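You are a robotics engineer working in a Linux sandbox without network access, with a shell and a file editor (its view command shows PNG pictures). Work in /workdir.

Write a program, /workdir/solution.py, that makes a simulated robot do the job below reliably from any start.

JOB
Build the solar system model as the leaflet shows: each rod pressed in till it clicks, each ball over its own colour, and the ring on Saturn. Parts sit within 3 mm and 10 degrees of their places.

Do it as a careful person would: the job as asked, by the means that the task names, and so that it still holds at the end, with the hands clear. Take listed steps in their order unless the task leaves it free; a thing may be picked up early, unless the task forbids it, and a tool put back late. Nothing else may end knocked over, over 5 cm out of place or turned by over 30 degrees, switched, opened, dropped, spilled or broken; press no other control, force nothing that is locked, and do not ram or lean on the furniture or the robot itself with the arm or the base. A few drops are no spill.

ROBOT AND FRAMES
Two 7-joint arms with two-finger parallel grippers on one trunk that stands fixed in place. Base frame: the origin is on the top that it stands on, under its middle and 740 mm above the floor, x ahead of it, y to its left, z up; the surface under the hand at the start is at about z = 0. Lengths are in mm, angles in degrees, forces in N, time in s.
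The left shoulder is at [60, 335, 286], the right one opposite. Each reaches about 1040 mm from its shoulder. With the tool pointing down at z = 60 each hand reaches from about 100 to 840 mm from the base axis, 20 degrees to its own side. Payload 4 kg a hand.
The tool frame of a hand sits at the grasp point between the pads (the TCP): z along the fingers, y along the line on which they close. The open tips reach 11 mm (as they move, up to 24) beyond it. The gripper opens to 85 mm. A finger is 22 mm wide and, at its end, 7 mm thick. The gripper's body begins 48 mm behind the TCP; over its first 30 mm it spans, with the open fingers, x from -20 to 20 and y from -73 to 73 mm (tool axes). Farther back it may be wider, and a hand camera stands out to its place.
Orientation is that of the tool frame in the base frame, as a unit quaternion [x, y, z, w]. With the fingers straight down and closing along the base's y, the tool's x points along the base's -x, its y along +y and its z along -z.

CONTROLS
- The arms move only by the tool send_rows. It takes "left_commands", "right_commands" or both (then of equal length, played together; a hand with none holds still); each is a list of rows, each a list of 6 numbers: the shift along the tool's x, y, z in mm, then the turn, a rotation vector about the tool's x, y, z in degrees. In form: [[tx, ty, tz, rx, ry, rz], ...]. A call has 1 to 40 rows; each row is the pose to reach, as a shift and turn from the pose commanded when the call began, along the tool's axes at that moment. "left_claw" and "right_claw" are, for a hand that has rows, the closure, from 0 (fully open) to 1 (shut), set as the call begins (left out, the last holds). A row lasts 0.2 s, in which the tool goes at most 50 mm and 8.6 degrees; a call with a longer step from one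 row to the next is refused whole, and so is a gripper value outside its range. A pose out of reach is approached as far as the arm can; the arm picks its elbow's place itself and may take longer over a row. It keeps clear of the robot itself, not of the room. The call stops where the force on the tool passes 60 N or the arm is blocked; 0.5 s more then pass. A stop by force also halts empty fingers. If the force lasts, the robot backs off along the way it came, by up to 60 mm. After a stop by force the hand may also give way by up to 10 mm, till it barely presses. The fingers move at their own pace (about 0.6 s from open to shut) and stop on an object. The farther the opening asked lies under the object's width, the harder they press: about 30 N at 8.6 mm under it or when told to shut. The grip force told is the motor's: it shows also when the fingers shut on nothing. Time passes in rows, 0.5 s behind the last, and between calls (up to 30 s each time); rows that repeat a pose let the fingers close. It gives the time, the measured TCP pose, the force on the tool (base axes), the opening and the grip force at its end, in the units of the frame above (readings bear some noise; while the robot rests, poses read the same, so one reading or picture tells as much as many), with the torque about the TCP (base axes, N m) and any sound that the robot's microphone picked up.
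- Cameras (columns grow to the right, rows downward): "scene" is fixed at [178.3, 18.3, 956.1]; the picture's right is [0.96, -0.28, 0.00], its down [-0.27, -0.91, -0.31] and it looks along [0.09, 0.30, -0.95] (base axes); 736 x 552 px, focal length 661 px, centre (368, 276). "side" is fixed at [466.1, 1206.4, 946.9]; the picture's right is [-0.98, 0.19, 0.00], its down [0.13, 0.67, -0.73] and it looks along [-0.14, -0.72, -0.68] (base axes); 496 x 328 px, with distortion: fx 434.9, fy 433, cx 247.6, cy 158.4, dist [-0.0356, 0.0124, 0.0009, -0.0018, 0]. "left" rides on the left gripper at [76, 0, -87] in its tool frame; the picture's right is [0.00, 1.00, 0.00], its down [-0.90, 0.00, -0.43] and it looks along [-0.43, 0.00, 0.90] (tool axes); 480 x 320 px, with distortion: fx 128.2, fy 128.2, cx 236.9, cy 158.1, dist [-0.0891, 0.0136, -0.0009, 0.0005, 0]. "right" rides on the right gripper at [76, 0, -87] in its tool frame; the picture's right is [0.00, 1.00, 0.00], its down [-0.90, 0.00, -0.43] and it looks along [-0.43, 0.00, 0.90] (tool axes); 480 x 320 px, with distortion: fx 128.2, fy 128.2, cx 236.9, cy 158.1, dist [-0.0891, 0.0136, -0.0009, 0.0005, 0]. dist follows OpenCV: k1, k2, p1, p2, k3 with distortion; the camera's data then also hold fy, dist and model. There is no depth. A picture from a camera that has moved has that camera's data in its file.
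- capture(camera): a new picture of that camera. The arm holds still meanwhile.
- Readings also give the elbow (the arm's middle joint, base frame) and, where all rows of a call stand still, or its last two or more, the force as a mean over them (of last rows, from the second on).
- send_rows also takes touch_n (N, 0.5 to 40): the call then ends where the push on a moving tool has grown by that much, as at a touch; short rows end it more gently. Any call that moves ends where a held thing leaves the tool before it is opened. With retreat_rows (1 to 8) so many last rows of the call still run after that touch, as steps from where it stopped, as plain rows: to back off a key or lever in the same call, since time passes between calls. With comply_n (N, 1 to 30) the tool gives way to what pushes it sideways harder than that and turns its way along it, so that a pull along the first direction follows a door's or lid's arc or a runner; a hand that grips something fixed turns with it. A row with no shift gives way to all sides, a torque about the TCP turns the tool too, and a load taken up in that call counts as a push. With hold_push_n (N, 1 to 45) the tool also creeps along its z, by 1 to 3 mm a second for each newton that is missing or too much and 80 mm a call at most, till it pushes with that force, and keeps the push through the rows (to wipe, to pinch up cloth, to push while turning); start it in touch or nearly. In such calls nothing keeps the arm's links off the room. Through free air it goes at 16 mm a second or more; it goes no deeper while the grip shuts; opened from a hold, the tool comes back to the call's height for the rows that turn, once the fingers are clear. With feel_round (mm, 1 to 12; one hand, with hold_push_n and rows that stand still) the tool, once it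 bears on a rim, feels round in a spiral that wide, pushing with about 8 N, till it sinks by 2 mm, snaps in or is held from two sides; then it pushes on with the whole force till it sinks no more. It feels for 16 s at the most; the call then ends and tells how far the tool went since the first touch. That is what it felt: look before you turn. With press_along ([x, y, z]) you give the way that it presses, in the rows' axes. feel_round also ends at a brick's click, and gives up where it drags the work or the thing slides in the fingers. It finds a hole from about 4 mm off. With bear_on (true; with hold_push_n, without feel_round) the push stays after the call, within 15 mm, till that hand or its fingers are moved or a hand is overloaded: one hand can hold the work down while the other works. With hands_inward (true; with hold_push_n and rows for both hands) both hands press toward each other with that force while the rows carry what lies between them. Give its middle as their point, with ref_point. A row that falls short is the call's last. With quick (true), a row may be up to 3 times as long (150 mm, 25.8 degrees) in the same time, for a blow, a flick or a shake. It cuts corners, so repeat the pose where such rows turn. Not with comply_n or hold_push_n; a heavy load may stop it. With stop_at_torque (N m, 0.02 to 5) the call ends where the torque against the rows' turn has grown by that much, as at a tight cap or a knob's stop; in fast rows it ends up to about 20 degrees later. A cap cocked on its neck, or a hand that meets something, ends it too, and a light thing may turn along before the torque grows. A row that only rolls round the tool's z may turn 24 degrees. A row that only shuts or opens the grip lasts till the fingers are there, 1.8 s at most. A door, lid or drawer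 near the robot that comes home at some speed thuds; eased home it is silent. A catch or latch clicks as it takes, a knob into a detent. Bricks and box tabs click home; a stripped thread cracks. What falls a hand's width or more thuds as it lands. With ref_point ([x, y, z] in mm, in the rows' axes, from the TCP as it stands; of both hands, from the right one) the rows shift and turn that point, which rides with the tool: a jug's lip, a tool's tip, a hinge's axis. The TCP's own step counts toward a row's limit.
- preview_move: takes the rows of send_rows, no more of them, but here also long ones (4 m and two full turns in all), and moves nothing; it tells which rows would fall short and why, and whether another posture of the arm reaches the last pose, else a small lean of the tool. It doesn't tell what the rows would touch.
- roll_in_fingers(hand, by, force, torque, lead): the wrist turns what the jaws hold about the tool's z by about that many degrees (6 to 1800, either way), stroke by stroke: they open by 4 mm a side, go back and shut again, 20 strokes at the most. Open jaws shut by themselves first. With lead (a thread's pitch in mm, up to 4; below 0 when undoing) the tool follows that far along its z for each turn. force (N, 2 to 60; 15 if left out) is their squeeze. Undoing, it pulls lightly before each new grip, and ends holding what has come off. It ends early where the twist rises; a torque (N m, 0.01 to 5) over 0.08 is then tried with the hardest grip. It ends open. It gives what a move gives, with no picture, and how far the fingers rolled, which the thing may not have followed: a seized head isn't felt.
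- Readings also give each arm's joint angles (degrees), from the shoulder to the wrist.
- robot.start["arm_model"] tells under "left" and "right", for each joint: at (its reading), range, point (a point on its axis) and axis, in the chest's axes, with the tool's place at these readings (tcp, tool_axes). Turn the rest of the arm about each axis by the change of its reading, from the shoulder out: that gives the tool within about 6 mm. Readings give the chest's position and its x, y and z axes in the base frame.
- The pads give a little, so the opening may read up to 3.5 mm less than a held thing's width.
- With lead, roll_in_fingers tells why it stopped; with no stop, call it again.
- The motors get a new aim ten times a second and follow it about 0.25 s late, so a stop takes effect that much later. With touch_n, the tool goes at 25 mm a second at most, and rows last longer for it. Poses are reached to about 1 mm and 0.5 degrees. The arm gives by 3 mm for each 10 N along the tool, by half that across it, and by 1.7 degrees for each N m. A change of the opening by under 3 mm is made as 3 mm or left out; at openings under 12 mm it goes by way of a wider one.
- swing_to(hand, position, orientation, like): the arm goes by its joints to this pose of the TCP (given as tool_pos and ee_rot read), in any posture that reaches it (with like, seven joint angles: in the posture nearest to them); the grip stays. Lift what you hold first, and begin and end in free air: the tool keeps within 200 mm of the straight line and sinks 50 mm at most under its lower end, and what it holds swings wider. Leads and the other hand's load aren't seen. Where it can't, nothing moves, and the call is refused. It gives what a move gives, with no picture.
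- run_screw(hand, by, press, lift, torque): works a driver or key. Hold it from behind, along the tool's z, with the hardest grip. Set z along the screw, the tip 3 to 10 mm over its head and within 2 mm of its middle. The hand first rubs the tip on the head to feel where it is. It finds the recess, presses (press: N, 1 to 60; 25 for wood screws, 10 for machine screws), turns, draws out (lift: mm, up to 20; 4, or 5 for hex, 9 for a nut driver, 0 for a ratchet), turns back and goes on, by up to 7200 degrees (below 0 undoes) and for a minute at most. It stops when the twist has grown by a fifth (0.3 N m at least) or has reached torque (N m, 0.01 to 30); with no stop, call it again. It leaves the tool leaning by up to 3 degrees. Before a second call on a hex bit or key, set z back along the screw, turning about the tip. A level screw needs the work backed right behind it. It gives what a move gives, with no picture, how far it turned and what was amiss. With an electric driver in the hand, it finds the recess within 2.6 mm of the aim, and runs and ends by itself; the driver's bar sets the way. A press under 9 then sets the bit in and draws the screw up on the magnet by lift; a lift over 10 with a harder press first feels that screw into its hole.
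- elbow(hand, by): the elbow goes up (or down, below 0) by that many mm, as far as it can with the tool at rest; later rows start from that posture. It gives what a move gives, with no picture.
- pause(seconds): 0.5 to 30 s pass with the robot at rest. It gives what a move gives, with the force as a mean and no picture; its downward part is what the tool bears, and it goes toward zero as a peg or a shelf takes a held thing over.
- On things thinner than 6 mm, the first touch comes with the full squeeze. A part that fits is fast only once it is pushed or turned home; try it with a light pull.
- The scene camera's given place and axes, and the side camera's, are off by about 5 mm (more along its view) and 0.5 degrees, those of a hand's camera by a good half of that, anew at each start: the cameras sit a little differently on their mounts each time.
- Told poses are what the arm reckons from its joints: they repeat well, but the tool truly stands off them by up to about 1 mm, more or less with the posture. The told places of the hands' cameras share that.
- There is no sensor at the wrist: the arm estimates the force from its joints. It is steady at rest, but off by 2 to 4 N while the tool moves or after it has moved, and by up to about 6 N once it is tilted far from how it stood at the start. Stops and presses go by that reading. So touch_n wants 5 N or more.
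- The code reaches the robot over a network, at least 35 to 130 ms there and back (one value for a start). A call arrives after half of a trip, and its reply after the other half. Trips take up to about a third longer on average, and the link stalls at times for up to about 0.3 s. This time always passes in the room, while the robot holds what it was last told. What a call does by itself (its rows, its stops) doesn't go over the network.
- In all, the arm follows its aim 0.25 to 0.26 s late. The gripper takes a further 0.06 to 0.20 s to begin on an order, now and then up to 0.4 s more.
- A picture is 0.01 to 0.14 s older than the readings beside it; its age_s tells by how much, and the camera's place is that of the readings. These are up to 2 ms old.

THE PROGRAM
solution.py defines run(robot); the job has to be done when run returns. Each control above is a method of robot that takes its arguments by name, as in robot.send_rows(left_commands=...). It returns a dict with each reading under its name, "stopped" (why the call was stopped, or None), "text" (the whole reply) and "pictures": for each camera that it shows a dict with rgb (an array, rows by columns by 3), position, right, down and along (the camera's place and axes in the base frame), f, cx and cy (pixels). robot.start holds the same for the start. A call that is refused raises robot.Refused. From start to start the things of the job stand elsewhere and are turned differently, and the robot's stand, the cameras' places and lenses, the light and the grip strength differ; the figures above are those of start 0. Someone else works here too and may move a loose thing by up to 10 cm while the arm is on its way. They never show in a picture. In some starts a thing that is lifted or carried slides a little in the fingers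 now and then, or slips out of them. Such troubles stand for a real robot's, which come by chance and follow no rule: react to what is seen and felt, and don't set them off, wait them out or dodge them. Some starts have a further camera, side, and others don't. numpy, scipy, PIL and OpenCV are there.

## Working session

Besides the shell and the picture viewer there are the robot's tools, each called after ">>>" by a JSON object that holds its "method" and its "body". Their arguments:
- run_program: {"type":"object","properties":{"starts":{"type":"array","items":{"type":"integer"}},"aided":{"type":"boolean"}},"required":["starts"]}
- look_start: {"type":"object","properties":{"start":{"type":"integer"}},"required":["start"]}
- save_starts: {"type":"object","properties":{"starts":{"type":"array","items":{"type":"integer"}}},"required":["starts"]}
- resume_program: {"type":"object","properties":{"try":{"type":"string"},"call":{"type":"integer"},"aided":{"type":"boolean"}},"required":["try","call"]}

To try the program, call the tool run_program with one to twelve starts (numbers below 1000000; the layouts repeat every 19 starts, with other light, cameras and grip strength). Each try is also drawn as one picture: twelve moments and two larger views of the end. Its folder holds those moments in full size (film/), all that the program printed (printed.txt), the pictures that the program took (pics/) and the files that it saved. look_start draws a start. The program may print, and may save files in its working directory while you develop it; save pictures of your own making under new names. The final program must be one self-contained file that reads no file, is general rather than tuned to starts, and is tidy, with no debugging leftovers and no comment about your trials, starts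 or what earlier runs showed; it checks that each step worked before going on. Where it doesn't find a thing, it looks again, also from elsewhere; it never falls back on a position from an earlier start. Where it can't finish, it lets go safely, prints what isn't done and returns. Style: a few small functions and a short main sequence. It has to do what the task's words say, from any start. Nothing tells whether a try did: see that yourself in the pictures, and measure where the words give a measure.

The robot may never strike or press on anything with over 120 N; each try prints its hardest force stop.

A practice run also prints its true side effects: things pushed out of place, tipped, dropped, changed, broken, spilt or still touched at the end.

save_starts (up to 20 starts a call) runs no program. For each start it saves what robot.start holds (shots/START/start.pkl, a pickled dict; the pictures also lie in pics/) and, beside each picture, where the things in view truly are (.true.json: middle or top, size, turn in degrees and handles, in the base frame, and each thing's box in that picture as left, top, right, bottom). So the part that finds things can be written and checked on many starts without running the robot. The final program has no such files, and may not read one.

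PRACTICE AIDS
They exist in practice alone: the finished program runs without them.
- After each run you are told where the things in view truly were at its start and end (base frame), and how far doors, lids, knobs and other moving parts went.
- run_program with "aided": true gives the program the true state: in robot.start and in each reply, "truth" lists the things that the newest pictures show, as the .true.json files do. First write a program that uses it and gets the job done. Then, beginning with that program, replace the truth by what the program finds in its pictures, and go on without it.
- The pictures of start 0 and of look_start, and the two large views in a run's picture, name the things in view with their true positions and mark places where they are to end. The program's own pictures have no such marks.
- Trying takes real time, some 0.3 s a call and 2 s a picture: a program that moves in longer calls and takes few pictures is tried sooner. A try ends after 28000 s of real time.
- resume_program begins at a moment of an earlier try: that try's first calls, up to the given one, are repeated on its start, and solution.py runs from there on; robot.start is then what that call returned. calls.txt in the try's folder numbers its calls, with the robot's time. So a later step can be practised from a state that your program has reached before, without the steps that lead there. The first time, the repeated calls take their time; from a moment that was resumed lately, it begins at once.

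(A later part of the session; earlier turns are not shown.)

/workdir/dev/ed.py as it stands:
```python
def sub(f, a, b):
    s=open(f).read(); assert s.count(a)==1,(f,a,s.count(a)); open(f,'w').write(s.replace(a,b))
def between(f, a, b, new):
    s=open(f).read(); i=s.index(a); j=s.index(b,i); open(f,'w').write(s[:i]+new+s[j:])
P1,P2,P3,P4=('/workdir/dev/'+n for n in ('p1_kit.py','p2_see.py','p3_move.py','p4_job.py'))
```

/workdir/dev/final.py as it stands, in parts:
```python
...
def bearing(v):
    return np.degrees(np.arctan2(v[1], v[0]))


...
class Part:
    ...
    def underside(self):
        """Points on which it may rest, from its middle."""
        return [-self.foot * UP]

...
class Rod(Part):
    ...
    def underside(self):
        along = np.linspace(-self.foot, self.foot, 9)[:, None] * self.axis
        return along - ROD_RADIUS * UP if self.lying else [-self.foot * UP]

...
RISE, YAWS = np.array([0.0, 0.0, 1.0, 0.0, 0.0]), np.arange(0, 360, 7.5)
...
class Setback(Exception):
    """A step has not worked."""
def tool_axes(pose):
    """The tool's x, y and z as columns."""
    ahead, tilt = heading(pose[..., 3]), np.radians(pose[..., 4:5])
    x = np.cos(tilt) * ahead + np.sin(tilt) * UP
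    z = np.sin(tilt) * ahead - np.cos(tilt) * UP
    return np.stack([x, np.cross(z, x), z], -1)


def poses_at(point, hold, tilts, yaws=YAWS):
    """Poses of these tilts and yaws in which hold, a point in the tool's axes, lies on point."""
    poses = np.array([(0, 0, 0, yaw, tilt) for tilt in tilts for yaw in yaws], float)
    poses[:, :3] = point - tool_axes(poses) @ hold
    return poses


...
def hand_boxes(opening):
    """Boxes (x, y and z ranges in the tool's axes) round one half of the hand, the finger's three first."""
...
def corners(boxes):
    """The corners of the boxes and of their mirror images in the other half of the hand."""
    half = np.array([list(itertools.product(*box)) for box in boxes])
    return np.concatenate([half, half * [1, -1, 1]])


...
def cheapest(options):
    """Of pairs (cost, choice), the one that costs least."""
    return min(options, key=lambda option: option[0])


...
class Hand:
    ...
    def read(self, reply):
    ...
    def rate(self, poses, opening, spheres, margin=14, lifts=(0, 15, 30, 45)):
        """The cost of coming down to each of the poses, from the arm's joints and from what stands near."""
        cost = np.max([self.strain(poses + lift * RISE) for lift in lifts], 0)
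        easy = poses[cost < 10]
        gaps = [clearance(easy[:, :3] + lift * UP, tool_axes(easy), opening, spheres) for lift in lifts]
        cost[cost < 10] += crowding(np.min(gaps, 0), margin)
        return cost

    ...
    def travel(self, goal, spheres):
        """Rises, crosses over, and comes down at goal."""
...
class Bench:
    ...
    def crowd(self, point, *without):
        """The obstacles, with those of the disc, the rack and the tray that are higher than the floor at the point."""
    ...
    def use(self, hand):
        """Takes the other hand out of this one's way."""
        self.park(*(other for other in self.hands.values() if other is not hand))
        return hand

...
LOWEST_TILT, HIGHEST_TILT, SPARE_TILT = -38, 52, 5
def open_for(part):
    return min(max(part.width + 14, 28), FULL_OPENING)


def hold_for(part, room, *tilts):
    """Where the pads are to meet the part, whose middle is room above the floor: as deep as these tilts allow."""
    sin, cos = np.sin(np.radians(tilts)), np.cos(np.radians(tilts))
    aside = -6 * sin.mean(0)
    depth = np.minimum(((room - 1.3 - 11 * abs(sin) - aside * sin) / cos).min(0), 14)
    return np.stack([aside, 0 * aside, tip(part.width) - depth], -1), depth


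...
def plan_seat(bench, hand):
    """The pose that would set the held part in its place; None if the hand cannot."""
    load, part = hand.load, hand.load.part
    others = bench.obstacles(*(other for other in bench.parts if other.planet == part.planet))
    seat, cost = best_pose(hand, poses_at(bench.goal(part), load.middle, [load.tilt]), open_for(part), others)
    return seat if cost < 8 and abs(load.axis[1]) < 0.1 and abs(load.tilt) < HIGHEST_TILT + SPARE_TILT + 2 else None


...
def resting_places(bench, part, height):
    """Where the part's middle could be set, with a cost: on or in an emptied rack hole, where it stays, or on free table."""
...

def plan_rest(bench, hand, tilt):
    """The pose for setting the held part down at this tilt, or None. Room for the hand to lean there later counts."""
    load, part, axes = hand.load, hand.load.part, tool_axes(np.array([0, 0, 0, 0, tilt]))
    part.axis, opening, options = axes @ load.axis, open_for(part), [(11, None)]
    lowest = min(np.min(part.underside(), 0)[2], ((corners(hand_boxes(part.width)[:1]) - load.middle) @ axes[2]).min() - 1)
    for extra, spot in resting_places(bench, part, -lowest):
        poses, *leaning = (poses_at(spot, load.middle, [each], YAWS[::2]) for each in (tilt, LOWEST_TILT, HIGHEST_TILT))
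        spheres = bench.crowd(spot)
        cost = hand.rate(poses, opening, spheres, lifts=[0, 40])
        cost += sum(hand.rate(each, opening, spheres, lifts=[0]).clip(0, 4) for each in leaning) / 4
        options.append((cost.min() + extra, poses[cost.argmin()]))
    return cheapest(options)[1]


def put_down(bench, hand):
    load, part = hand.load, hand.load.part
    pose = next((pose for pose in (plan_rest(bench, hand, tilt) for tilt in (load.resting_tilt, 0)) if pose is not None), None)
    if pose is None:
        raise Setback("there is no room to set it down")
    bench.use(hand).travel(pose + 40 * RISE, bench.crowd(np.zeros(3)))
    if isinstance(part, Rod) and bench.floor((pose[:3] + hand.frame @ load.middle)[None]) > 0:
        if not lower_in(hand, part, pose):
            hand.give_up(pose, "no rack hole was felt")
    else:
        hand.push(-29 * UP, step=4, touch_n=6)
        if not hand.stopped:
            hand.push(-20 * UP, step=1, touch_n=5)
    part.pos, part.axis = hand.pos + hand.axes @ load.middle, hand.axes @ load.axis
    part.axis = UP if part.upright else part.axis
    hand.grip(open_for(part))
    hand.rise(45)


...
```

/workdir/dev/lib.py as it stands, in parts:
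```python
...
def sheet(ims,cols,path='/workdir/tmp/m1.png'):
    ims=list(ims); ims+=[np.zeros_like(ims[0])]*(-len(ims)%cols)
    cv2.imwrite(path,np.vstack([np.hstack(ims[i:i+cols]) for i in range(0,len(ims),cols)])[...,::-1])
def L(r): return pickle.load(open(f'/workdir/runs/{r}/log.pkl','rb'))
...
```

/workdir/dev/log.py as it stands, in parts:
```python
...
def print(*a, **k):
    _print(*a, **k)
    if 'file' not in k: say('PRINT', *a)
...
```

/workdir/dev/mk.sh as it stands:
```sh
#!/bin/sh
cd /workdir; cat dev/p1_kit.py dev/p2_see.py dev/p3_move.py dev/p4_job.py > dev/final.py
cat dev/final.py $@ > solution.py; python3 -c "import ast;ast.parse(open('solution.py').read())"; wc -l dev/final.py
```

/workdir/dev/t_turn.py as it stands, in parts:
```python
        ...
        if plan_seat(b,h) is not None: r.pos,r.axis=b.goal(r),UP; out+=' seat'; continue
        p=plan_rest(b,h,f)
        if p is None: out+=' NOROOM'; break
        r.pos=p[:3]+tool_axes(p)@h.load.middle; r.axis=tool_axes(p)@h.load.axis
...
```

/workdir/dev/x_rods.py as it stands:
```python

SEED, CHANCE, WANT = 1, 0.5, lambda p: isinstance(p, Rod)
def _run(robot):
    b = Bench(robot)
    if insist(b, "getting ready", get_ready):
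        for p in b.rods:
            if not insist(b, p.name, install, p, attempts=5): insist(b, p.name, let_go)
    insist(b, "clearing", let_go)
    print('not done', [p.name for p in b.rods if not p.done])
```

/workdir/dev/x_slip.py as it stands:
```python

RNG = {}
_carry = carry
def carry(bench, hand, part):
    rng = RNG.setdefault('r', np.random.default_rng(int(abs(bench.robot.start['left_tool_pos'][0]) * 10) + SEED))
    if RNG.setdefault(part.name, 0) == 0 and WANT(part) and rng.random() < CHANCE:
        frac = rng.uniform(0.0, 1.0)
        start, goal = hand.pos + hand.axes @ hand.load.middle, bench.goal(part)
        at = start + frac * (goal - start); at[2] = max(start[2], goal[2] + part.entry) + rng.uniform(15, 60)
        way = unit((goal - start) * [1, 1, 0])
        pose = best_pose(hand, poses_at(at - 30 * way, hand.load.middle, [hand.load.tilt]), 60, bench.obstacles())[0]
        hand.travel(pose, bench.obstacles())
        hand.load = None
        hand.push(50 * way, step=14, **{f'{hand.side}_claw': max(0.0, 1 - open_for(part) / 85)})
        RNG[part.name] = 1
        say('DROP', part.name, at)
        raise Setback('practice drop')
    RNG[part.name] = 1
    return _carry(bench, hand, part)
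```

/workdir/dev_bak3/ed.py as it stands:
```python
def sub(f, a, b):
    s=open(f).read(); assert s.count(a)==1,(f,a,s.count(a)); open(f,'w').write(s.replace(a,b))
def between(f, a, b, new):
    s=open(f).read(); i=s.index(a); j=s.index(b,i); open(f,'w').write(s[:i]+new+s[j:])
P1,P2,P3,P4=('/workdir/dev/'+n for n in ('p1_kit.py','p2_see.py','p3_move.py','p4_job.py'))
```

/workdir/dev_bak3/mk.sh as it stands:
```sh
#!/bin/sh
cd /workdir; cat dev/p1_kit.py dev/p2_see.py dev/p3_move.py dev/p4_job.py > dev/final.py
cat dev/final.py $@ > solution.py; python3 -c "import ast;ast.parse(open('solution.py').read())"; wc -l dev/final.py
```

```bash
cd /workdir; cat > /tmp/e.py <<'E'
exec(open('dev/ed.py').read())
between(P4,'def plan_rest(','    bench.use(hand).travel(pose + 40','''def regrasp_cost(hand, part, spot, ways, spheres):
    """For each direction of the part's axis, how hard it is to take it at the spot so that it can be turned up."""
    costs = []
    for tilt, turn in (LOWEST_TILT, 0), (HIGHEST_TILT, 180):
        poses = poses_at(spot, hold_for(part, part.width / 2, tilt)[0], [tilt], bearing(ways.T) + turn)
        poses[:, :3] += part.handle * ways
        costs.append(hand.rate(poses, open_for(part), spheres, 10, [0, 45]))
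    return np.min(costs, 0).clip(0, 6)


def plan_rest(bench, hand):
    """The pose for setting the held part down: at the tilt meant for that, or else at a smaller one."""
    load, part = hand.load, hand.load.part
    for tilt in np.multiply(load.resting_tilt, (1, 0.6, 0)):
        axes, options = tool_axes(np.array([0, 0, 0, 0, tilt])), []
        part.axis, fingers = axes @ load.axis, (corners(hand_boxes(part.width)[:1]) - load.middle) @ axes[2]
        for extra, spot in resting_places(bench, part, max(1 - fingers.min(), -np.min(part.underside(), 0)[2])):
            poses, spheres = poses_at(spot, load.middle, [tilt], YAWS[::2]), bench.crowd(spot)
            cost = hand.rate(poses, open_for(part), spheres, lifts=[0, 40])
            later = 0 if part.upright else regrasp_cost(hand, part, spot, tool_axes(poses) @ load.axis, spheres)
            options += zip((cost + later + extra)[cost < 6], poses[cost < 6])
        if options:
            return cheapest(options)[1]
    raise Setback("there is no room to set it down")


def put_down(bench, hand):
    load, part, pose = hand.load, hand.load.part, plan_rest(bench, hand)
''')
sub(P4,"    return seat if cost < 8 and abs(load.axis[1]) < 0.1 and abs(load.tilt) < HIGHEST_TILT + SPARE_TILT + 2 else None",
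"    can_stand = abs(load.axis[1]) < 0.1 and LOWEST_TILT - SPARE_TILT - 2 < load.tilt < HIGHEST_TILT + SPARE_TILT + 2\n    return seat if cost < 8 and can_stand else None")
sub('dev/t_turn.py',"""        p=plan_rest(b,h,f)
        if p is None: out+=' NOROOM'; break""","""        p=plan_rest(b,h); out+='' if abs(p[4]-f)<.1 else f'({p[4]:.0f})'""")
E
python3 /tmp/e.py; timeout 550 python3 dev/t_turn.py 70 | cut -c1-200
```

```text
5 [485. 547.  28.] 97:  l-38>52 nest@488,580 l-7>-7 seat FLIP l-38>52 lie@519,324 l-38>52 nest@488,580 l-7>-7 seat 1s
5 [425. 539.  28.] -51:  l-38>52 nest@488,580 l-7>-7 seat FLIP l-38>52 lie@525,347 l-38>52 nest@488,580 l-7>-7 seat 1s
4 [387. 483.   4.] 108:  l52>-38 seat FLIP l-38>52 lie@541,352 l-2>-2 lie@541,352 l-38>52 nest@445,622 l-7>-7 seat 1s
5 [346. 419.  28.] -126:  l-2>-2 lie@525,347 l-38>52 nest@488,580 l-7>-7 seat FLIP l-38>52 lie@525,347 l-38>52 nest@488,580 l-7>-7 seat 1s
4 [416. 506.  28.] -77:  l-38>52 nest@445,622 l-7>-7 seat FLIP l-38>52 lie@519,324 l-38>52 nest@445,622 l-7>-7 seat 1s
1 [308. 301.  28.] 72:  l-38>52 nest@410,587 l-7>-7 seat FLIP l-38>52 lie@591,562 l-38>52 nest@410,587 l-7>-7 seat 1s
8 [454. 282.  28.] 159:  l-2>-2 lie@285,532 l-38>52 nest@530,537 l0>0 seat FLIP l-38>52(31) lie@325,132 l-8>-8 lie@245,492 l-38>52 nest@530,537 l0>0 seat 1s
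4 [390. 372.  28.] -87:  l-38>52 nest@445,622 l-7>-7 seat FLIP l-38>52 lie@541,352 l-2>-2 lie@541,352 l-38>52 nest@445,622 l-7>-7 seat 1s
6 [529. 447.   4.] -12:  l16>16 lie@526,321 l-38>52 nest@488,580 l0>0 seat FLIP l-38>52 lie@526,321 l-2>-2 lie@366,161 l-38>52 nest@488,580 l0>0 seat 1s
1 [219. 377.  28.] -10:  l-38>52 nest@410,587 l-14>-14 seat FLIP l-38>52 lie@513,364 l-38>52 nest@410,587 l-14>-14 seat 1s
7 [310. 343.  28.] 15:  l-8>-8 lie@279,524 l-38>52 seat FLIP l-38>52 lie@519,324 l-38>52 seat 1s
0 [343. 376.  28.] -87:  l-38>52 stand@566,601 l-14>-14 seat FLIP l-38>52 lie@526,361 l-38>52 stand@566,601 l-14>-14 seat 1s
0 [211. 251.   4.] 87:  r10>10 lie@400,191 l-38>52 stand@560,351 l-14>-14 seat FLIP l-38>52 lie@520,351 l-38>52 stand@560,351 l-14>-14 seat 1s
4 [379. 402.  28.] -69:  l-38>52 nest@445,622 l-7>-7 seat FLIP l-38>52 lie@519,324 l-38>52 nest@445,622 l-7>-7 seat 1s
5 [470. 383.   4.] -15:  l-2>-2 lie@522,322 l-38>52 nest@488,580 l-7>-7 seat FLIP l-38>52 lie@522,322 l-38>52 nest@488,580 l-7>-7 seat 1s
1 [286. 444.  28.] 146:  l-38>52 nest@410,587 l-7>-7 seat FLIP l-38>52 lie@586,604 l-38>52 nest@410,587 l-7>-7 seat 1s
7 [502. 401.   4.] 4:  l4>4 lie@519,324 l-38>52 seat FLIP l-38>52 lie@519,324 l-38>52 seat 1s
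6 [380. 475.   4.] -20:  l52>-38 seat FLIP l-38>52 lie@540,334 l-2>-2 lie@540,334 l-38>52 nest@488,580 l0>0 seat 1s
3 [380. 328.  28.] 176:  l-38>52 nest@445,622 l0>0 seat FLIP l-38>52 lie@522,338 l-38>52 nest@445,622 l0>0 seat 1s
7 [375. 446.   4.] -43:  l-38>52 seat FLIP l-38>52 lie@525,347 l-38>52 seat 1s
1 [287. 405.  28.] -43:  l-38>52 nest@410,587 l-14>-14 seat FLIP l-38>52 lie@538,342 l-2>-2 lie@538,342 l-38>52 nest@410,587 l-14>-14 seat 1s
6 [424. 448.   4.] -50:  l40>40 lie@540,334 l-38>52 nest@488,580 l0>0 seat FLIP l-38>52 lie@540,334 l-2>-2 lie@540,334 l-38>52 nest@488,580 l0>0 seat 1s
1 [270. 332.  28.] 142:  l-38>52 nest@410,587 l-20>-20 seat FLIP l-38>52 lie@522,362 l-38>52 nest@410,587 l-20>-20 seat 1s
4 [384. 569.  28.] -172:  l-2>-2 lie@605,572 l-38>52 nest@445,622 l0>0 seat FLIP l-38>52 lie@605,572 l-38>52 nest@445,622 l0>0 seat 1s
6 [404. 405.  28.] -8:  l-38>52 seat FLIP l-38>52(0) lie@271,522 l-38>52 seat 0s
1 [336. 514.   4.] -152:  l-2>-2 lie@520,351 l-38>52 nest@410,587 l-14>-14 seat FLIP l-38>52 lie@520,351 l-38>52 nest@410,587 l-14>-14 seat 1s
3 [380. 350.  28.] 170:  l-38>52 nest@445,622 l0>0 seat FLIP l-38>52 lie@514,342 l-38>52 nest@445,622 l0>0 seat 1s
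0 [330. 460.  28.] -76:  l-38>52 stand@560,351 l-14>-14 seat FLIP l-38>52 lie@520,351 l-38>52 stand@560,351 l-14>-14 seat 1s
4 [351. 451.  28.] -4:  l-2>-2 lie@540,334 l-38>52 nest@445,622 l0>0 seat FLIP l-38>52 lie@540,334 l-2>-2 lie@540,334 l-38>52 nest@445,622 l0>0 seat 1s
7 [572. 394.   4.] 137:  l4>4 lie@522,322 l-38>52 seat FLIP l-38>52 lie@522,322 l-2>-2 lie@522,322 l-38>52 seat 1s
3 [375. 528.  28.] -44:  l-38>52 seat FLIP l-38>52 lie@541,352 l-2>-2 lie@541,352 l-38>52 seat 1s
2 [506. 531.  28.] -73:  l52>-38 seat FLIP l-38>52 lie@565,609 l-38>52 nest@445,622 l-14>-14 seat 1s
1 [235. 412.  28.] -7:  l-38>52 nest@410,587 l-14>-14 seat FLIP l-38>52 lie@520,351 l-38>52 nest@410,587 l-14>-14 seat 1s
4 [355. 322.  28.] -49:  r46>46 seat FLIP l-38>52 lie@546,346 l-2>-2 lie@546,346 l-38>52 nest@445,622 l0>0 seat 1s
0 [320. 500.   4.] 141:  l-38>52 stand@519,324 l-14>-14 seat FLIP l-38>52 lie@519,364 l-38>52 stand@519,324 l-14>-14 seat 1s
5 [343. 379.  28.] 44:  r16>16 lie@366,161 l-38>52 nest@488,580 l-7>-7 seat FLIP l-38>52 lie@526,321 l-2>-2 lie@366,161 l-38>52 nest@488,580 l-7>-7 seat 1s
5 [376. 485.   4.] -89:  l-20>-20 lie@274,542 l-38>52 nest@488,580 l-7>-7 seat FLIP l-38>52 lie@514,342 l-38>52 nest@488,580 l-7>-7 seat 1s
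2 [245. 372.  28.] 69:  l-38>52 nest@445,622 l-7>-7 seat FLIP l-38>52 lie@586,506 l-38>52 nest@445,622 l-7>-7 seat 1s
0 [367. 483.  28.] -109:  l-2>-2 lie@306,564 l-38>52 stand@586,604 l-14>-14 seat FLIP l-38>52 lie@586,604 l-38>52 stand@586,604 l-14>-14 seat 2s
2 [398. 577.  28.] -20:  l-38>52 nest@445,622 l-14>-14 seat FLIP l-38>52 lie@514,342 l-38>52 nest@445,622 l-14>-14 seat 1s
7 [358. 407.  28.] -76:  l4>4 lie@520,311 l-38>52 nest@488,580 l0>0 seat FLIP l-38>52 lie@520,311 l-2>-2 lie@360,151 l-38>52 nest@488,580 l0>0 seat 1s
6 [416. 415.   4.] 123:  r52>-38 seat FLIP l-38>52 lie@518,328 l-2>-2 lie@518,328 l-38>52 nest@488,580 l0>0 seat 1s
2 [480. 662.   4.] 26:  l-2>-2 lie@306,564 l-38>52 nest@445,622 l-14>-14 seat FLIP l-38>52 lie@586,604 l-38>52 nest@445,622 l-14>-14 seat 1s
0 [299. 386.  28.] 163:  l-38>52 stand@580,574 l-7>-7 seat FLIP l-38>52 lie@580,574 l-38>52 stand@580,574 l-7>-7 seat 1s
6 [364. 389.  28.] -87:  l-38>52 nest@488,580 l0>0 seat FLIP l-38>52 lie@518,328 l-2>-2 lie@518,328 l-38>52 nest@488,580 l0>0 seat 1s
6 [531. 417.   4.] 34:  l4>4 lie@271,522 l-38>52 seat FLIP l-38>52(0) lie@271,522 l-38>52 seat 1s
7 [445. 298.   4.] -133:  r46>46 seat FLIP l-38>52 lie@532,324 l-2>-2 lie@372,164 l-38>52 seat 1s
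1 [404. 530.  28.] -135:  l-2>-2 lie@546,346 l-38>52 nest@410,587 l-14>-14 seat FLIP l-38>52 lie@586,506 l-38>52 nest@410,587 l-14>-14 seat 1s
6 [494. 444.   4.] -142:  l-26>-26 lie@282,522 l-38>52 nest@488,580 l0>0 seat FLIP l-38>52 lie@522,322 l-2>-2 lie@522,322 l-38>52 nest@488,580 l0>0 seat 1s
1 [342. 489.   4.] -64:  l-38>52 nest@410,587 l-7>-7 seat FLIP l-38>52 lie@605,572 l-38>52 nest@410,587 l-7>-7 seat 1s
5 [430. 572.  28.] -170:  l-2>-2 lie@540,334 l-38>52 nest@488,580 l-7>-7 seat FLIP l-38>52 lie@540,334 l-2>-2 lie@540,334 l-38>52 nest@488,580 l-7>-7 seat 1s
3 [414. 367.  28.] -140:  r-38>52 seat FLIP l-38>52 lie@538,342 l-2>-2 lie@538,342 l-38>52 nest@445,622 l0>0 seat 1s
3 [417. 459.   4.] -57:  l46>46 seat FLIP l-38>52 lie@546,346 l-2>-2 lie@546,346 l-38>52 seat 1s
0 [267. 490.   4.] 174:  l-38>52 stand@591,562 l-14>-14 seat FLIP l-38>52 lie@591,562 l-38>52 stand@591,562 l-14>-14 seat 1s
5 [373. 327.  28.] -175:  r16>16 lie@181,432 l-38>52 nest@488,580 l-7>-7 seat FLIP l-38>52 lie@541,352 l-2>-2 lie@541,352 l-38>52 nest@488,580 l-7>-7 seat 1s
3 [421. 440.   4.] -82:  l-38>52 nest@445,622 l0>0 seat FLIP l-38>52 lie@514,342 l-38>52 nest@445,622 l0>0 seat 1s
1 [332. 534.   4.] 5:  l-2>-2 lie@546,346 l-38>52 nest@410,587 l-14>-14 seat FLIP l-38>52 lie@586,506 l-38>52 nest@410,587 l-14>-14 seat 1s
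6 [393. 434.  28.] -79:  l-38>52 seat FLIP l-38>52 lie@520,311 l-2>-2 lie@360,151 l-38>52 seat 1s
6 [514. 500.  28.] 53:  r40>40 lie@532,324 r52>-38 seat FLIP l-38>52 lie@532,324 l-2>-2 lie@372,164 l-38>52 seat 1s
4 [339. 448.  28.] 146:  l-2>-2 lie@540,334 l-38>52 nest@445,622 l0>0 seat FLIP l-38>52 lie@540,334 l-2>-2 lie@540,334 l-38>52 nest@445,622 l0>0 seat 1s
7 [371. 367.  28.] 97:  l-8>-8 lie@326,161 l-38>52 seat FLIP l-38>52 lie@526,321 l-2>-2 lie@366,161 l-38>52 seat 1s
1 [265. 401.  28.] 101:  l-38>52 nest@410,587 l-7>-7 seat FLIP l-38>52 lie@605,572 l-38>52 nest@410,587 l-7>-7 seat 1s
5 [301. 384.  28.] 170:  l-8>-8 lie@274,542 l-38>52 nest@488,580 l-7>-7 seat FLIP l-38>52 lie@514,342 l-38>52 nest@488,580 l-7>-7 seat 1s
6 [392. 424.  28.] 114:  l-38>52 nest@488,580 l0>0 seat FLIP l-38>52 lie@522,338 l-38>52 nest@488,580 l0>0 seat 1s
6 [399. 391.  28.] 154:  l-2>-2 lie@540,334 l-38>52 nest@488,580 l0>0 seat FLIP l-38>52 lie@540,334 l-2>-2 lie@540,334 l-38>52 nest@488,580 l0>0 seat 1s
1 [327. 533.   4.] -90:  r52>-38 seat FLIP l-38>52 lie@605,572 l-38>52 nest@410,587 l-7>-7 seat 1s
6 [382. 416.  28.] 99:  l-38>52 seat FLIP l-38>52 lie@586,604 l-38>52 seat 0s
6 [491. 448.   4.] -171:  l-26>-26 lie@278,528 l-38>52 nest@488,580 l0>0 seat FLIP l-38>52 lie@518,328 l-2>-2 lie@518,328 l-38>52 nest@488,580 l0>0 seat 1s
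2 [354. 419.  28.] -70:  l-38>52 nest@445,622 l-14>-14 seat FLIP l-38>52 lie@520,351 l-38>52 nest@445,622 l-14>-14 seat 1s
1 [398. 533.  28.] 106:  l-38>52 nest@410,587 l-14>-14 seat FLIP l-38>52 lie@572,604 l-38>52 nest@410,587 l-14>-14 seat 1s
```

```bash
cd /workdir; sh dev/mk.sh dev/log.py dev/x_slip.py dev/x_rods.py
```

```text
1300 dev/final.py
```

>>> {"method": "run_program", "body": {"starts": [11,12], "aided": true}}

```text
start 11: the program ran to its end; ended at 1367 s after 686 calls; force stops 0; side effects: none; picture: runs/024_start11/film.png
truly, at the start (base frame, mm): orbit disc middle [320.0, 351.0, 12.0], turned -140.0 degrees; sun ball middle [217.0, 139.0, 39.0], turned -135.0 degrees; mercury ball middle [96.0, 160.0, 23.0], turned -150.0 degrees; venus ball middle [3.0, 182.0, 25.0], turned -133.0 degrees; earth ball middle [166.0, 88.0, 26.0], turned -135.0 degrees; mars ball middle [109.0, 229.0, 24.0], turned -132.0 degrees; jupiter ball middle [115.0, 37.0, 35.0], turned -135.0 degrees; saturn ball middle [55.0, 98.0, 30.0], turned -135.0 degrees; uranus ball middle [157.0, 199.0, 28.0], turned -135.0 degrees; neptune ball middle [46.0, 209.0, 28.0], turned -135.0 degrees; planet ring middle [562.0, 435.0, 17.0], turned 135.0 degrees; long rod middle [460.0, 467.0, 57.0], turned 135.0 degrees; medium rod middle [417.0, 509.0, 46.0], turned 135.0 degrees; medium rod middle [453.0, 544.0, 46.0], turned 135.0 degrees; medium rod middle [488.0, 580.0, 46.0], turned 135.0 degrees; short rod middle [375.0, 552.0, 35.0], turned 135.0 degrees
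truly, at the end (base frame, mm): orbit disc middle [319.0, 351.0, 12.0], turned -140.0 degrees; sun ball middle [217.0, 139.0, 39.0], turned -135.0 degrees; mercury ball middle [96.0, 160.0, 23.0], turned -150.0 degrees; venus ball middle [3.0, 182.0, 25.0], turned -133.0 degrees; earth ball middle [166.0, 88.0, 26.0], turned -135.0 degrees; mars ball middle [109.0, 229.0, 24.0], turned -132.0 degrees; jupiter ball middle [115.0, 37.0, 35.0], turned -135.0 degrees; saturn ball middle [55.0, 98.0, 30.0], turned -135.0 degrees; uranus ball middle [157.0, 199.0, 28.0], turned -135.0 degrees; neptune ball middle [46.0, 209.0, 28.0], turned -135.0 degrees; planet ring middle [562.0, 435.0, 17.0], turned 135.0 degrees; long rod middle [367.0, 434.0, 60.0], turned 135.0 degrees; medium rod middle [391.0, 357.0, 49.0], turned 142.0 degrees; medium rod middle [292.0, 292.0, 49.0], turned 51.0 degrees; medium rod middle [301.0, 406.0, 49.0], turned 67.0 degrees; short rod middle [228.0, 285.0, 38.0], turned 37.0 degrees
white rod of uranus: practice drop
white rod of uranus: it did not click, so it is tried the other way up
white rod of uranus: the fingers met something on the way down
white rod of uranus: the fingers met something on the way down
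white rod of uranus: the fingers met something on the way down
grey rod of venus: practice drop
black rod of sun: practice drop
not done ['white rod of uranus']
end 1132 s real, cpu 73

start 12: the program ran to its end; ended at 1517 s after 775 calls; force stops 0; side effects: none; picture: runs/024_start12/film.png
truly, at the start (base frame, mm): orbit disc middle [314.0, 302.0, 12.0], turned -141.0 degrees; sun ball middle [217.0, 139.0, 39.0], turned -135.0 degrees; mercury ball middle [93.0, 140.0, 23.0], turned -129.0 degrees; venus ball middle [21.0, 154.0, 25.0], turned -148.0 degrees; earth ball middle [166.0, 88.0, 26.0], turned -135.0 degrees; mars ball middle [104.0, 223.0, 24.0], turned -154.0 degrees; jupiter ball middle [115.0, 37.0, 35.0], turned -135.0 degrees; saturn ball middle [55.0, 98.0, 30.0], turned -135.0 degrees; uranus ball middle [157.0, 199.0, 28.0], turned -135.0 degrees; neptune ball middle [46.0, 209.0, 28.0], turned -135.0 degrees; planet ring middle [562.0, 435.0, 17.0], turned 135.0 degrees; long rod middle [460.0, 467.0, 57.0], turned 135.0 degrees; medium rod middle [417.0, 509.0, 46.0], turned 135.0 degrees; medium rod middle [453.0, 544.0, 46.0], turned 135.0 degrees; medium rod middle [488.0, 580.0, 46.0], turned 135.0 degrees; short rod middle [375.0, 552.0, 35.0], turned 135.0 degrees
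truly, at the end (base frame, mm): orbit disc middle [314.0, 302.0, 12.0], turned -141.0 degrees; sun ball middle [217.0, 139.0, 39.0], turned -135.0 degrees; mercury ball middle [93.0, 140.0, 23.0], turned -129.0 degrees; venus ball middle [21.0, 154.0, 25.0], turned -148.0 degrees; earth ball middle [166.0, 88.0, 26.0], turned -135.0 degrees; mars ball middle [104.0, 223.0, 24.0], turned -154.0 degrees; jupiter ball middle [115.0, 37.0, 35.0], turned -135.0 degrees; saturn ball middle [55.0, 98.0, 30.0], turned -135.0 degrees; uranus ball middle [157.0, 199.0, 28.0], turned -135.0 degrees; neptune ball middle [46.0, 209.0, 28.0], turned -135.0 degrees; planet ring middle [562.0, 435.0, 17.0], turned 135.0 degrees; long rod middle [364.0, 384.0, 60.0], turned 127.0 degrees; medium rod middle [386.0, 306.0, 49.0], turned 68.0 degrees; medium rod middle [286.0, 243.0, 49.0], turned -45.0 degrees; medium rod middle [298.0, 357.0, 49.0], turned 99.0 degrees; short rod middle [223.0, 238.0, 38.0], turned -144.0 degrees
white rod of neptune: practice drop
white rod of neptune: it did not click, so it is tried the other way up
white rod of uranus: practice drop
white rod of mars: practice drop
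grey rod of venus: practice drop
grey rod of mercury: practice drop
not done []
end 1264 s real, cpu 97
```

```bash
cd /workdir; cut -c1-200 runs/024_start11/trace.txt | grep -v "disc \[" | head -120
```

```text
[14 55] calib [-1.66, -1.37, -0.39, 0.08, 0.21, -0.05] [319.5 351.1  24.  219.7] 0.26 5
[25 89] calib [-1.91, 3.84, 0.02, 0.24, -0.22, -0.07] [319.8 350.8  24.  219.6] 0.21 5
[28 95] ready [-5.5 -4.1  1.4] {'bla': None, 'nep': [-0.0, 1.0], 'ura': [-0.0, 1.0], 'mar': [-0.0, 0.0], 'ear': [1.0, -1.0], 'ven': [0.0, 1.0], 'mer': [0.0, 0.0], 'sat': [-1.0, 1.0], 'jup': [-2.0, 1.0
[28 95] == white rod of neptune
[36 114]    fit 3v score 0.67 sup 0.86 [374.2 553.   35. ]  moved [ 0.5  0.4 -0. ] true (array([ 0.8, -1. ,  0. ]), 0)
[42 123]    took left [374.5 555.5  91.9  82.5 -14. ] open 8.0 hold [ 3.3 -0.  26.9] -13.8
[45 127]    seat [231.8 284.8  64.9 345.  -13.8]
[47 134]    hops (0.7,-0.1)0.9
[54 143]    ! heard: snap
[55 144]    press [345. -15.] 13.1/-2 0.8/5 0.4/13 -1.0/16 11.3/-0
[55 144] == white rod of uranus
[65 156]    fit 3v score 0.77 sup 0.81 [409.5 588.1  35. ]  moved [0.4 0.2 0. ] true None
[71 165]    took left [409.8 590.7  91.9  82.5 -14. ] open 8.0 hold [ 3.7  0.  26.4] -13.9
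[73 169] DROP white rod of uranus [354.5 532.4 102.3]
[73 169] PRINT white rod of uranus: practice drop
[76 174] == white rod of uranus
[78 174]    search 0.90 [405. 564.  28.] [0.94, 0.34, 0.0] None
[97 228]    fit 5v score 0.84 sup 0.95 [403.8 563.9  30.4] [0.93, 0.35, 0.02] moved [ 1.3  0.9 -0.5] true None
[97 228]    turn left [391.8 559.3  50.8 200.8  -8. ] -8.0
[98 231]    turn left [391.8 559.3  50.8 200.8  -8. ] -8.0
[105 255]    took left [391.8 559.3  80.8 200.8  -8. ] open 8.0 hold [-9.7 -0.  24.2] 82.2
[112 276]    put [528.8 360.2  71.6  45.   -8. ] [519.8 350.8   3.9] [0.71, 0.71, -0.0]
[131 312]    fit 5v score 0.65 sup 0.89 [519.4 350.8   6.9] [0.71, 0.71, 0.01] moved [-0.9 -0.5  0. ] true None
[131 312]    turn left [536.3 367.6  27.2  44.9 -38. ] 52.0
[132 315]    turn left [536.3 367.6  27.2  44.9 -38. ] 52.0
[138 333]    took left [536.3 367.6  57.2  44.9 -38. ] open 8.0 hold [-4.1 -0.  33.4] 52.2
[143 351]    hops (-0.1,0.1)-2.7n
[145 354]    put [397.6 608.7 102.8 300.   52. ] [409.4 588.1  35.4] [0.0, 0.0, 1.0]
[165 400]    fit 5v score 0.61 sup 0.77 [410.6 586.9  34.7]  moved [ 0.6 -0.2 -0.3] true None
[174 419]    fit 3v score 0.60 sup 0.85 [408.6 589.6  35.3]  moved [-1.   2.2  0.3] true None
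[180 428]    took left [409.2 592.   91.9  75.  -14. ] open 8.0 hold [ 4.1 -0.  26.8] -14.2
[183 432]    seat [234.1 407.3  65.   22.5 -14.2]
[186 440]    hops (0.7,-0.1)11.2 (0.4,0.2)-0.4n
[199 456]    press [ 22.5 -15. ] 13.6/-1 -0.3/1 -0.7/9 -0.8/15 -0.9/22 -1.0/30 -1.0/36 -1.1/45 -1.1/52 11.6/0
[199 456] PRINT white rod of uranus: it did not click, so it is tried the other way up
[202 462] == white rod of uranus
[220 500]    fit 5v score 0.64 sup 0.89 [230.8 406.3  37.8]  moved [-1.   0.  -0.2] true None
[220 500]    turn left [250.1 414.3  67.3  22.5 -38. ] 52.0
[229 516]    fit 3v score 0.57 sup 0.76 [230.8 405.8  37.7]  moved [-0.9 -0.5 -0.3] true None
[229 516]    turn left [250.1 413.8  67.2  22.5 -38. ] 52.0
[236 527]    took left [250.1 413.8  97.2  22.5 -38. ] open 8.0 hold [ 1.7 -0.  36.1] 142.0
[243 548]    put [534.4 376.3  70.9 240.   52. ] [520.3 351.    5. ] [-0.5, -0.86, 0.0]
[263 595]    fit 5v score 0.43 sup 0.65 [533.1 287.3   7.1] [0.63, 0.78, 0.05] moved [2.3 2.3 0.2] true None
[263 595]    turn left [516.1 266.3  28.7  51.   46. ] 46.0
[264 598]    turn left [516.1 266.3  28.7  51.   46. ] 46.0
[267 616] PRINT white rod of uranus: the fingers met something on the way down
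[271 628] == white rod of uranus
[290 668]    fit 5v score 0.58 sup 0.70 [524.1 258.2   6.5] [0.66, 0.75, 0.01] moved [ 1.   0.4 -3.1] true None
[290 668]    turn left [506.3 237.9  26.1  48.8  46. ] 46.0
[291 672]    turn left [506.3 237.9  26.1  48.8  46. ] 46.0
[295 691] PRINT white rod of uranus: the fingers met something on the way down
[299 703] == white rod of uranus
[319 749]    fit 5v score 0.60 sup 0.51 [528.3 249.3  12.3] [0.64, 0.73, -0.25] moved [ 2.7  4.6 -0.1] true None
[319 749]    turn left [509.  227.5  35.8  48.5  52. ] -24.0
[320 754]    turn left [509.  227.5  35.8  48.5  52. ] -24.0
[324 770] PRINT white rod of uranus: the fingers met something on the way down
[328 782] == white rod of mars
[336 791]    fit 3v score 0.72 sup 0.85 [445.  623.4  35. ]  moved [ 0.6  0.2 -0. ] true None
[342 800]    took left [445.7 626.   91.9  75.  -14. ] open 8.0 hold [ 3.9 -0.  26.9] -13.8
[346 806]    seat [241.7 348.   65.    7.5 -13.8]
[348 813]    hops (0.7,0.1)1.2
[356 823]    ! heard: snap
[357 825]    press [  7.5 -15. ] 12.9/-1 0.5/4 0.5/9 0.2/18 -1.1/22 11.2/0
[357 825] == grey rod of earth
[368 836]    fit 3v score 0.76 sup 0.97 [417.4 509.1  46. ]  moved [-0.3 -1.  -0. ] true (array([-0.4, -0.1,  0. ]), 0)
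[374 845]    took left [417.4 509.1 100.6   0.    0. ] open 8.0 hold [-0.5 -0.  24.8] -0.1
[377 848]    seat [390.9 357.1  73.8   7.5  -0.1]
[379 855]    hops (0.4,-0.1)1.4
[386 864]    ! heard: snap
[387 865]    press [7.5 0. ] 13.9/2 1.5/4 1.2/8 0.0/12 12.8/0
[387 865] == grey rod of venus
[398 878]    fit 3v score 0.80 sup 0.99 [452.4 544.9  46. ]  moved [-0.6 -0.6 -0. ] true (array([ 0.6, -0.9,  0. ]), 0)
[404 887]    took left [452.5 545.4 100.7  82.5  -7. ] open 8.0 hold [ 2.8 -0.  25.1] -7.2
[408 895] DROP grey rod of venus [308.  318.2  93.7]
[408 895] PRINT grey rod of venus: practice drop
[411 902] == grey rod of venus
[413 902]    search 0.74 [321. 291.  28.] [0.0, 1.0, 0.0] (array([ 0., -1.,  0.]), 90)
[427 943]    fit 5v score 0.71 sup 0.90 [320.4 290.8  30.7] [-0.05, 1.0, 0.03] moved [ 0.4 -0.7  2.7] true (array([ 0.6, -0.8, -2.7]), 90)
[427 943]    turn left [321.7 263.   51.2 272.7 -38. ] 52.0
[428 946]    turn left [321.7 263.   51.2 272.7 -38. ] 52.0
[435 963]    took left [321.7 263.   81.2 272.7 -38. ] open 8.0 hold [-7.5  0.  35.4] 52.1
[449 990]    hops (0.3,-0.7)13.8 (-0.4,-0.5)13.6 (-0.1,0.6)14.4 (-0.3,-0.7)-2.6n
[451 993]    put [438.  644.7 117.7 285.   52. ] [444.7 622.6  46.5] [0.0, 0.0, 1.0]
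[471 1042]    fit 5v score 0.83 sup 0.81 [445.  622.7  48.3]  moved [1.3 1.1 2.3] true (array([ 0. , -0.7, -2.3]), 0)
[483 1060]    fit 3v score 0.83 sup 0.98 [445.3 622.6  45.9]  moved [-0.1 -0.5 -0.1] true (array([-0.3, -0.6,  0.1]), 0)
[489 1069]    took left [445.9 622.6 100.6   0.   -7. ] open 8.0 hold [ 2.   0.  24.7] -6.9
[493 1074]    seat [292.4 291.9  73.8 352.5  -6.9]
[495 1081]    hops (0.1,-0.1)0.8
[502 1090]    ! heard: snap
[503 1092]    press [352.5   0. ] 13.8/0 1.4/3 1.0/8 -0.3/14 12.4/-0
[503 1092] == grey rod of mercury
[515 1106]    fit 3v score 0.83 sup 0.94 [487.7 580.6  46. ]  moved [-0.6 -0.3  0. ] true (array([ 0.3, -0.6, -0. ]), 0)
[521 1116]    took left [487.8 581.1 100.7  82.5  -7. ] open 8.0 hold [ 2.5 -0.  24.7] -7.0
[524 1120]    seat [301.6 405.8  73.9  15.   -7. ]
[526 1126]    hops (0.5,-0.0)1.2
[534 1137]    ! heard: snap
[535 1139]    press [15.  0.] 14.1/-0 1.4/3 1.1/8 0.6/15 -0.1/18 12.1/-1
[535 1139] == black rod of saturn
[547 1151]    fit 3v score 0.70 sup 0.93 [459.5 466.9  57. ]  moved [ 0.9  0.7 -0. ] true (array([0.5, 0.1, 0. ]), 0)
[554 1162]    took left [459.5 466.9 115.6  15.    0. ] open 8.0 hold [ 0.   0.  28.5] -0.1
[556 1163]    seat [366.7 433.7  88.5  15.   -0.1]
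[558 1170]    hops (-0.2,-0.1)1.4
[565 1179]    ! heard: snap
[566 1180]    press [15.  0.] 14.0/-1 1.3/2 0.9/7 -0.2/11 12.2/-0
[566 1180] == black rod of jupiter
[578 1193]    fit 3v score 0.74 sup 0.99 [495.2 502.6  57. ]  moved [-0.2 -0.5 -0. ] true None
[585 1203]    took left [495.2 502.6 115.6  22.5   0. ] open 8.0 hold [-0.4  0.  28.9] -0.1
[587 1205]    seat [371.  279.9  88.9 352.5  -0.1]
[589 1212]    hops (0.2,-0.2)1.1
[597 1222]    ! heard: snap
[598 1223]    press [352.5   0. ] 14.1/-2 1.2/2 0.9/6 1.0/12 -0.1/15 12.6/-1
[598 1223] == black rod of sun
[610 1236]    fit 3v score 0.76 sup 0.99 [530.3 537.8  57. ]  moved [-0.5 -0.6 -0. ] true None
[617 1246]    took left [530.3 537.8 115.6  22.5   0. ] open 8.0 hold [-0.1 -0.  28.4] -0.0
[620 1252] DROP black rod of sun [368.  394.4 114.8]
[620 1252] PRINT black rod of sun: practice drop
[623 1258] == black rod of sun
[625 1258]    search 0.90 [381. 402.  75.] [0.0, 0.0, 1.0] (array([-14.,  32., -15.]), 0)
[644 1304]    fit 5v score 0.69 sup 0.83 [381.5 406.   77. ]  moved [0. 0. 2.] true (array([-14.5,  28. , -17. ]), 0)
[657 1321]    fit 3v score 0.88 sup 0.89 [381.4 405.9  75.1]  moved [-0.6 -0.6  0.1] true (array([-14.4,  28.1, -15.1]), 0)
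```

```bash
cd /workdir; cut -c1-200 runs/024_start12/trace.txt | grep -v "disc \[\|seat \|snap\|took" | head -110; cat > /tmp/a.py <<'E'
exec(open('/workdir/dev/lib.py').read())
ls=[l for l in L('024_start11') if 243<l['call']<300]
print([(l['call'],l['hand']) for l in ls])
ims=[cv2.resize(np.array(l['pic']['rgb'])[...,:3],(600,400)) for l in ls[:6]]
sheet(ims,3)
E
python3 /tmp/a.py
```

```text
[14 55] calib [1.13, 1.03, -7.17, 0.07, 0.12, -0.09] [314.4 301.4  24.  218.8] 0.38 5
[25 90] calib [1.84, 0.33, 2.4, 0.23, -0.49, 0.07] [313.7 301.3  24.  219. ] 0.67 5
[28 97] ready [ 2.9  1.1 -0.3] {'bla': None, 'nep': [0.0, 4.0], 'ura': [-1.0, 2.0], 'mar': [-0.0, 1.0], 'ear': [-3.0, 5.0], 'ven': [-2.0, 3.0], 'mer': [-1.0, 4.0], 'sat': [-3.0, 4.0], 'jup': [-3.0, 3.
[28 97] == white rod of neptune
[36 117]    fit 3v score 0.74 sup 0.95 [373.3 553.4  35. ]  moved [ 0.1 -0.6  0. ] true (array([ 1.7, -1.4, -0. ]), 0)
[45 137] DROP white rod of neptune [274.1 346.9 111.6]
[45 137] PRINT white rod of neptune: practice drop
[48 143] == white rod of neptune
[50 143]    search 0.97 [246. 312.  53.] [0.0, 0.0, 1.0] (array([ 13.,  23., -25.]), 90)
[65 184]    fit 5v score 0.66 sup 0.87 [258.7 335.   28.4] [0.58, 0.81, -0.01] moved [ 1.2 -0.   0.4] true (array([ 0.3,  0. , -0.4]), 90)
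[65 184]    turn left [272.5 354.4  51.2  54.6 -38. ] 52.0
[66 186]    turn left [272.5 354.4  51.2  54.6 -38. ] 52.0
[77 224]    put [565.2 361.3  97.9 240.   52. ] [554.4 341.4  29.2] [0.0, 0.0, 1.0]
[98 273]    fit 5v score 0.56 sup 0.83 [553.6 342.   28.1]  moved [ 0.3  0.1 -0.9] true (array([0.4, 0. , 0.9]), 180)
[108 291]    fit 3v score 0.49 sup 0.82 [553.9 341.4  29.4]  moved [-0.3  0.4  0.4] true (array([ 0.1,  0.6, -0.4]), 180)
[118 311]    hops (0.1,-0.1)0.3
[131 327]    press [330. -10.] 13.5/-2 0.0/1 -0.4/9 -0.5/16 -0.7/22 -0.8/31 -0.8/37 -0.8/43 -0.9/52 11.8/-1
[131 327] PRINT white rod of neptune: it did not click, so it is tried the other way up
[134 335] == white rod of neptune
[141 353]    via right [257.3 237.8 116.5   0.  -36. ] [260.4 145.9 130.   30.   30. ] [196.1 222.8 120.   30.   30. ]
[150 368]    fit 5v score 0.69 sup 0.78 [222.  237.6  38.4]  moved [-0.1 -0.2  0.4] true (array([ 0. ,  0.4, -0.4]), 179)
[150 368]    turn left [240.1 227.2  67.9 330.  -38. ] 52.0
[162 390]    fit 3v score 0.60 sup 0.84 [222.9 236.9  37.7]  moved [ 0.8 -0.9 -0.3] true (array([-0.9,  1.1,  0.3]), 179)
[162 390]    turn left [241.  226.4  67.2 330.  -38. ] 52.0
[176 421]    put [528.5 367.   70.9 240.   52. ] [514.1 341.7   5.3] [-0.5, -0.87, 0.0]
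[196 468]    fit 5v score 0.57 sup 0.86 [514.5 341.7   5.3] [0.49, 0.87, -0.0] moved [-0.1 -0.4 -1.6] true (array([ 0.5,  0.3, -1.3]), 90)
[196 468]    turn left [ 502.8  320.9   27.2 -119.3  -38. ] 52.0
[197 471]    turn left [ 502.8  320.9   27.2 -119.3  -38. ] 52.0
[208 500]    put [565.6 362.  122.8 240.   52. ] [553.5 341.8  54.3] [0.0, 0.0, 1.0]
[228 548]    fit 5v score 0.60 sup 0.86 [553.4 342.1  27.7]  moved [ 1.  -0.2 -1.3] true (array([ 0.6, -0.1,  1.3]), 0)
[238 566]    fit 3v score 0.52 sup 0.80 [554.2 341.1  29. ]  moved [ 0.3  0.  -0. ] true (array([-0.2,  0.9,  0. ]), 0)
[248 586]    hops (0.4,-0.2)0.9
[256 597]    press [330. -10.] 13.7/-2 0.6/2 0.1/8 -1.0/15 11.4/-2
[256 597] == white rod of uranus
[267 611]    fit 3v score 0.77 sup 1.00 [408.9 587.8  35. ]  moved [ 0.3  1.4 -0. ] true None
[276 628] DROP white rod of uranus [352.7 516.8 109.9]
[276 628] PRINT white rod of uranus: practice drop
[279 634] == white rod of uranus
[281 634]    search 0.79 [357. 531.  29.] [0.0, 0.0, 1.0] None
[298 679]    fit 5v score 0.66 sup 0.84 [360.1 528.3  27.7]  moved [ 0.1 -0.7 -1.3] true None
[298 679]    turn left [360.6 528.5  60.1  30.   -2. ] -2.0
[309 699]    fit 3v score 0.51 sup 0.85 [360.4 527.4  29. ]  moved [-0.2  0.1  0. ] true None
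[320 722]    hops (0.1,-0.1)1.3
[329 735]    press [  7.5 -15. ] 13.5/-0 0.5/4 0.1/13 -0.3/20 -1.3/24 10.7/-1
[329 735] == white rod of mars
[340 749]    fit 3v score 0.76 sup 0.95 [445.3 622.2  35. ]  moved [ 1.3  0.5 -0. ] true None
[350 765] DROP white rod of mars [365.4 500.7  86.9]
[350 765] PRINT white rod of mars: practice drop
[353 770] == white rod of mars
[355 770]    search 0.71 [390. 438.   4.] [0.91, 0.42, 0.0] None
[373 816]    fit 5v score 0.59 sup 0.81 [393.1 438.3   5.8] [0.9, 0.44, -0.04] moved [ 0.1 -0.2 -1.1] true None
[373 816]    turn left [403.  443.1  25.9  26.   -2. ] -2.0
[374 821]    turn left [403.  443.1  25.9  26.   -2. ] -2.0
[387 851]    put [484.9 381.3  70.    0.   -2. ] [473.7 381.3   3.9] [1.0, 0.0, -0.0]
[407 892]    fit 5v score 0.57 sup 0.87 [473.8 382.9   4.7] [1.0, -0.01, 0.02] moved [ 1.1  0.1 -2.2] true None
[407 892]    turn left [497.7 382.6  27.2  -0.7 -38. ] 52.0
[408 896]    turn left [497.7 382.6  27.2  -0.7 -38. ] 52.0
[419 928]    hops (0.4,0.4)-3.0n
[421 932]    put [439.4 644.2 102.9 285.   52. ] [445.7 622.6  35. ] [0.0, 0.0, 1.0]
[441 979]    fit 5v score 0.65 sup 0.81 [445.3 622.3  35.3]  moved [0.5 0.8 0.3] true None
[452 1000]    fit 3v score 0.77 sup 0.95 [445.  622.3  34.5]  moved [ 0.8 -0.5 -0.5] true None
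[463 1022]    hops (0.3,0.0)1.0
[470 1032]    press [345. -15.] 13.5/-1 0.1/8 -1.0/12 11.1/-1
[470 1032] == grey rod of earth
[481 1044]    fit 3v score 0.81 sup 0.98 [417.5 509.   46. ]  moved [ 0.3  0.3 -0. ] true (array([-0.5,  0. ,  0. ]), 0)
[498 1073]    hops (0.3,-0.1)12.9 (-0.2,0.1)12.9 (0.1,-0.3)1.0
[507 1086]    press [300.   0.] 14.0/-1 0.8/5 0.6/8 0.4/14 -0.3/17 12.1/-2
[507 1086] == grey rod of venus
[517 1100]    fit 3v score 0.77 sup 0.95 [452.6 544.6  46. ]  moved [0.1 2.1 0. ] true (array([ 0.4, -0.6, -0. ]), 0)
[528 1128] DROP grey rod of venus [398.2 446.4 107.5]
[528 1128] PRINT grey rod of venus: practice drop
[531 1133] == grey rod of venus
[533 1133]    search 0.91 [408. 471.  40.] [0.0, 0.0, 1.0] (array([3., 0., 0.]), 0)
[552 1180]    fit 5v score 0.57 sup 0.96 [410.6 470.7  39.5]  moved [ 1.1  0.7 -0.5] true (array([0.4, 0.3, 0.5]), 0)
[563 1199]    fit 3v score 0.79 sup 1.00 [410.8 470.7  40.1]  moved [-0.4 -0.4  0.1] true (array([ 0.2,  0.3, -0.1]), 0)
[576 1221]    hops (0.7,0.2)1.5
[585 1234]    press [337.5   0. ] 14.3/-2 0.8/4 0.8/9 0.6/14 -0.5/20 11.9/-2
[585 1234] == grey rod of mercury
[597 1248]    fit 3v score 0.76 sup 0.99 [488.1 579.7  46. ]  moved [ 0.3  1.8 -0. ] true (array([-0.1,  0.3,  0. ]), 0)
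[608 1265] DROP grey rod of mercury [428.4 509.5 106.4]
[608 1265] PRINT grey rod of mercury: practice drop
[611 1271] == grey rod of mercury
[613 1271]    search 0.91 [444. 537.  46.] [0.0, 0.0, 1.0] (array([ 3., -5., 18.]), 0)
[632 1316]    fit 5v score 0.70 sup 0.93 [446.8 531.4  47.3]  moved [1.3 0.4 1.3] true (array([ 0.2,  0.6, 16.7]), 0)
[644 1333]    fit 3v score 0.89 sup 0.99 [446.8 531.4  45.6]  moved [ 1.  -0.5 -0.4] true (array([ 0.2,  0.6, 18.4]), 0)
[655 1354]    hops (-0.3,-0.3)-3.9n
[664 1366]    press [7.5 0. ] 14.5/-1 0.9/3 0.6/9 0.5/13 -0.5/19 12.0/-1
[664 1366] == black rod of saturn
[676 1378]    fit 3v score 0.86 sup 0.99 [459.7 466.6  57. ]  moved [ 0.2  0.4 -0. ] true (array([0.3, 0.4, 0. ]), 0)
[688 1398]    hops (-0.1,0.3)1.3
[697 1410]    press [7.5 0. ] 14.2/-2 1.1/2 0.8/6 0.4/11 -0.6/14 12.1/-0
[697 1410] == black rod of jupiter
[709 1423]    fit 3v score 0.86 sup 0.99 [495.  501.8  57. ]  moved [ 0.   0.2 -0. ] true None
[729 1453]    hops (-0.2,0.3)12.7 (-0.0,0.1)12.9 (-0.8,-0.2)12.9 (-0.7,0.6)1.3
[739 1466]    press [337.5   0. ] 14.0/-2 1.0/3 0.7/8 0.7/12 0.2/18 -0.8/22 12.6/0
[739 1466] == black rod of sun
[751 1478]    fit 3v score 0.86 sup 1.00 [530.4 537.3  57. ]  moved [ 1.6  0.4 -0. ] true None
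[763 1499]    hops (-0.2,0.3)1.5
[772 1510]    press [352.5   0. ] 13.8/-2 0.8/2 0.6/7 0.5/11 -0.5/19 12.2/-2
[775 1517] PRINT not done []
[775 1517] PRINT end 1264 s real, cpu 97
[(247, 'left'), (251, 'left'), (255, 'left'), (259, 'left'), (263, 'left'), (274, 'left'), (278, 'left'), (282, 'left'), (286, 'left'), (290, 'left')]
```

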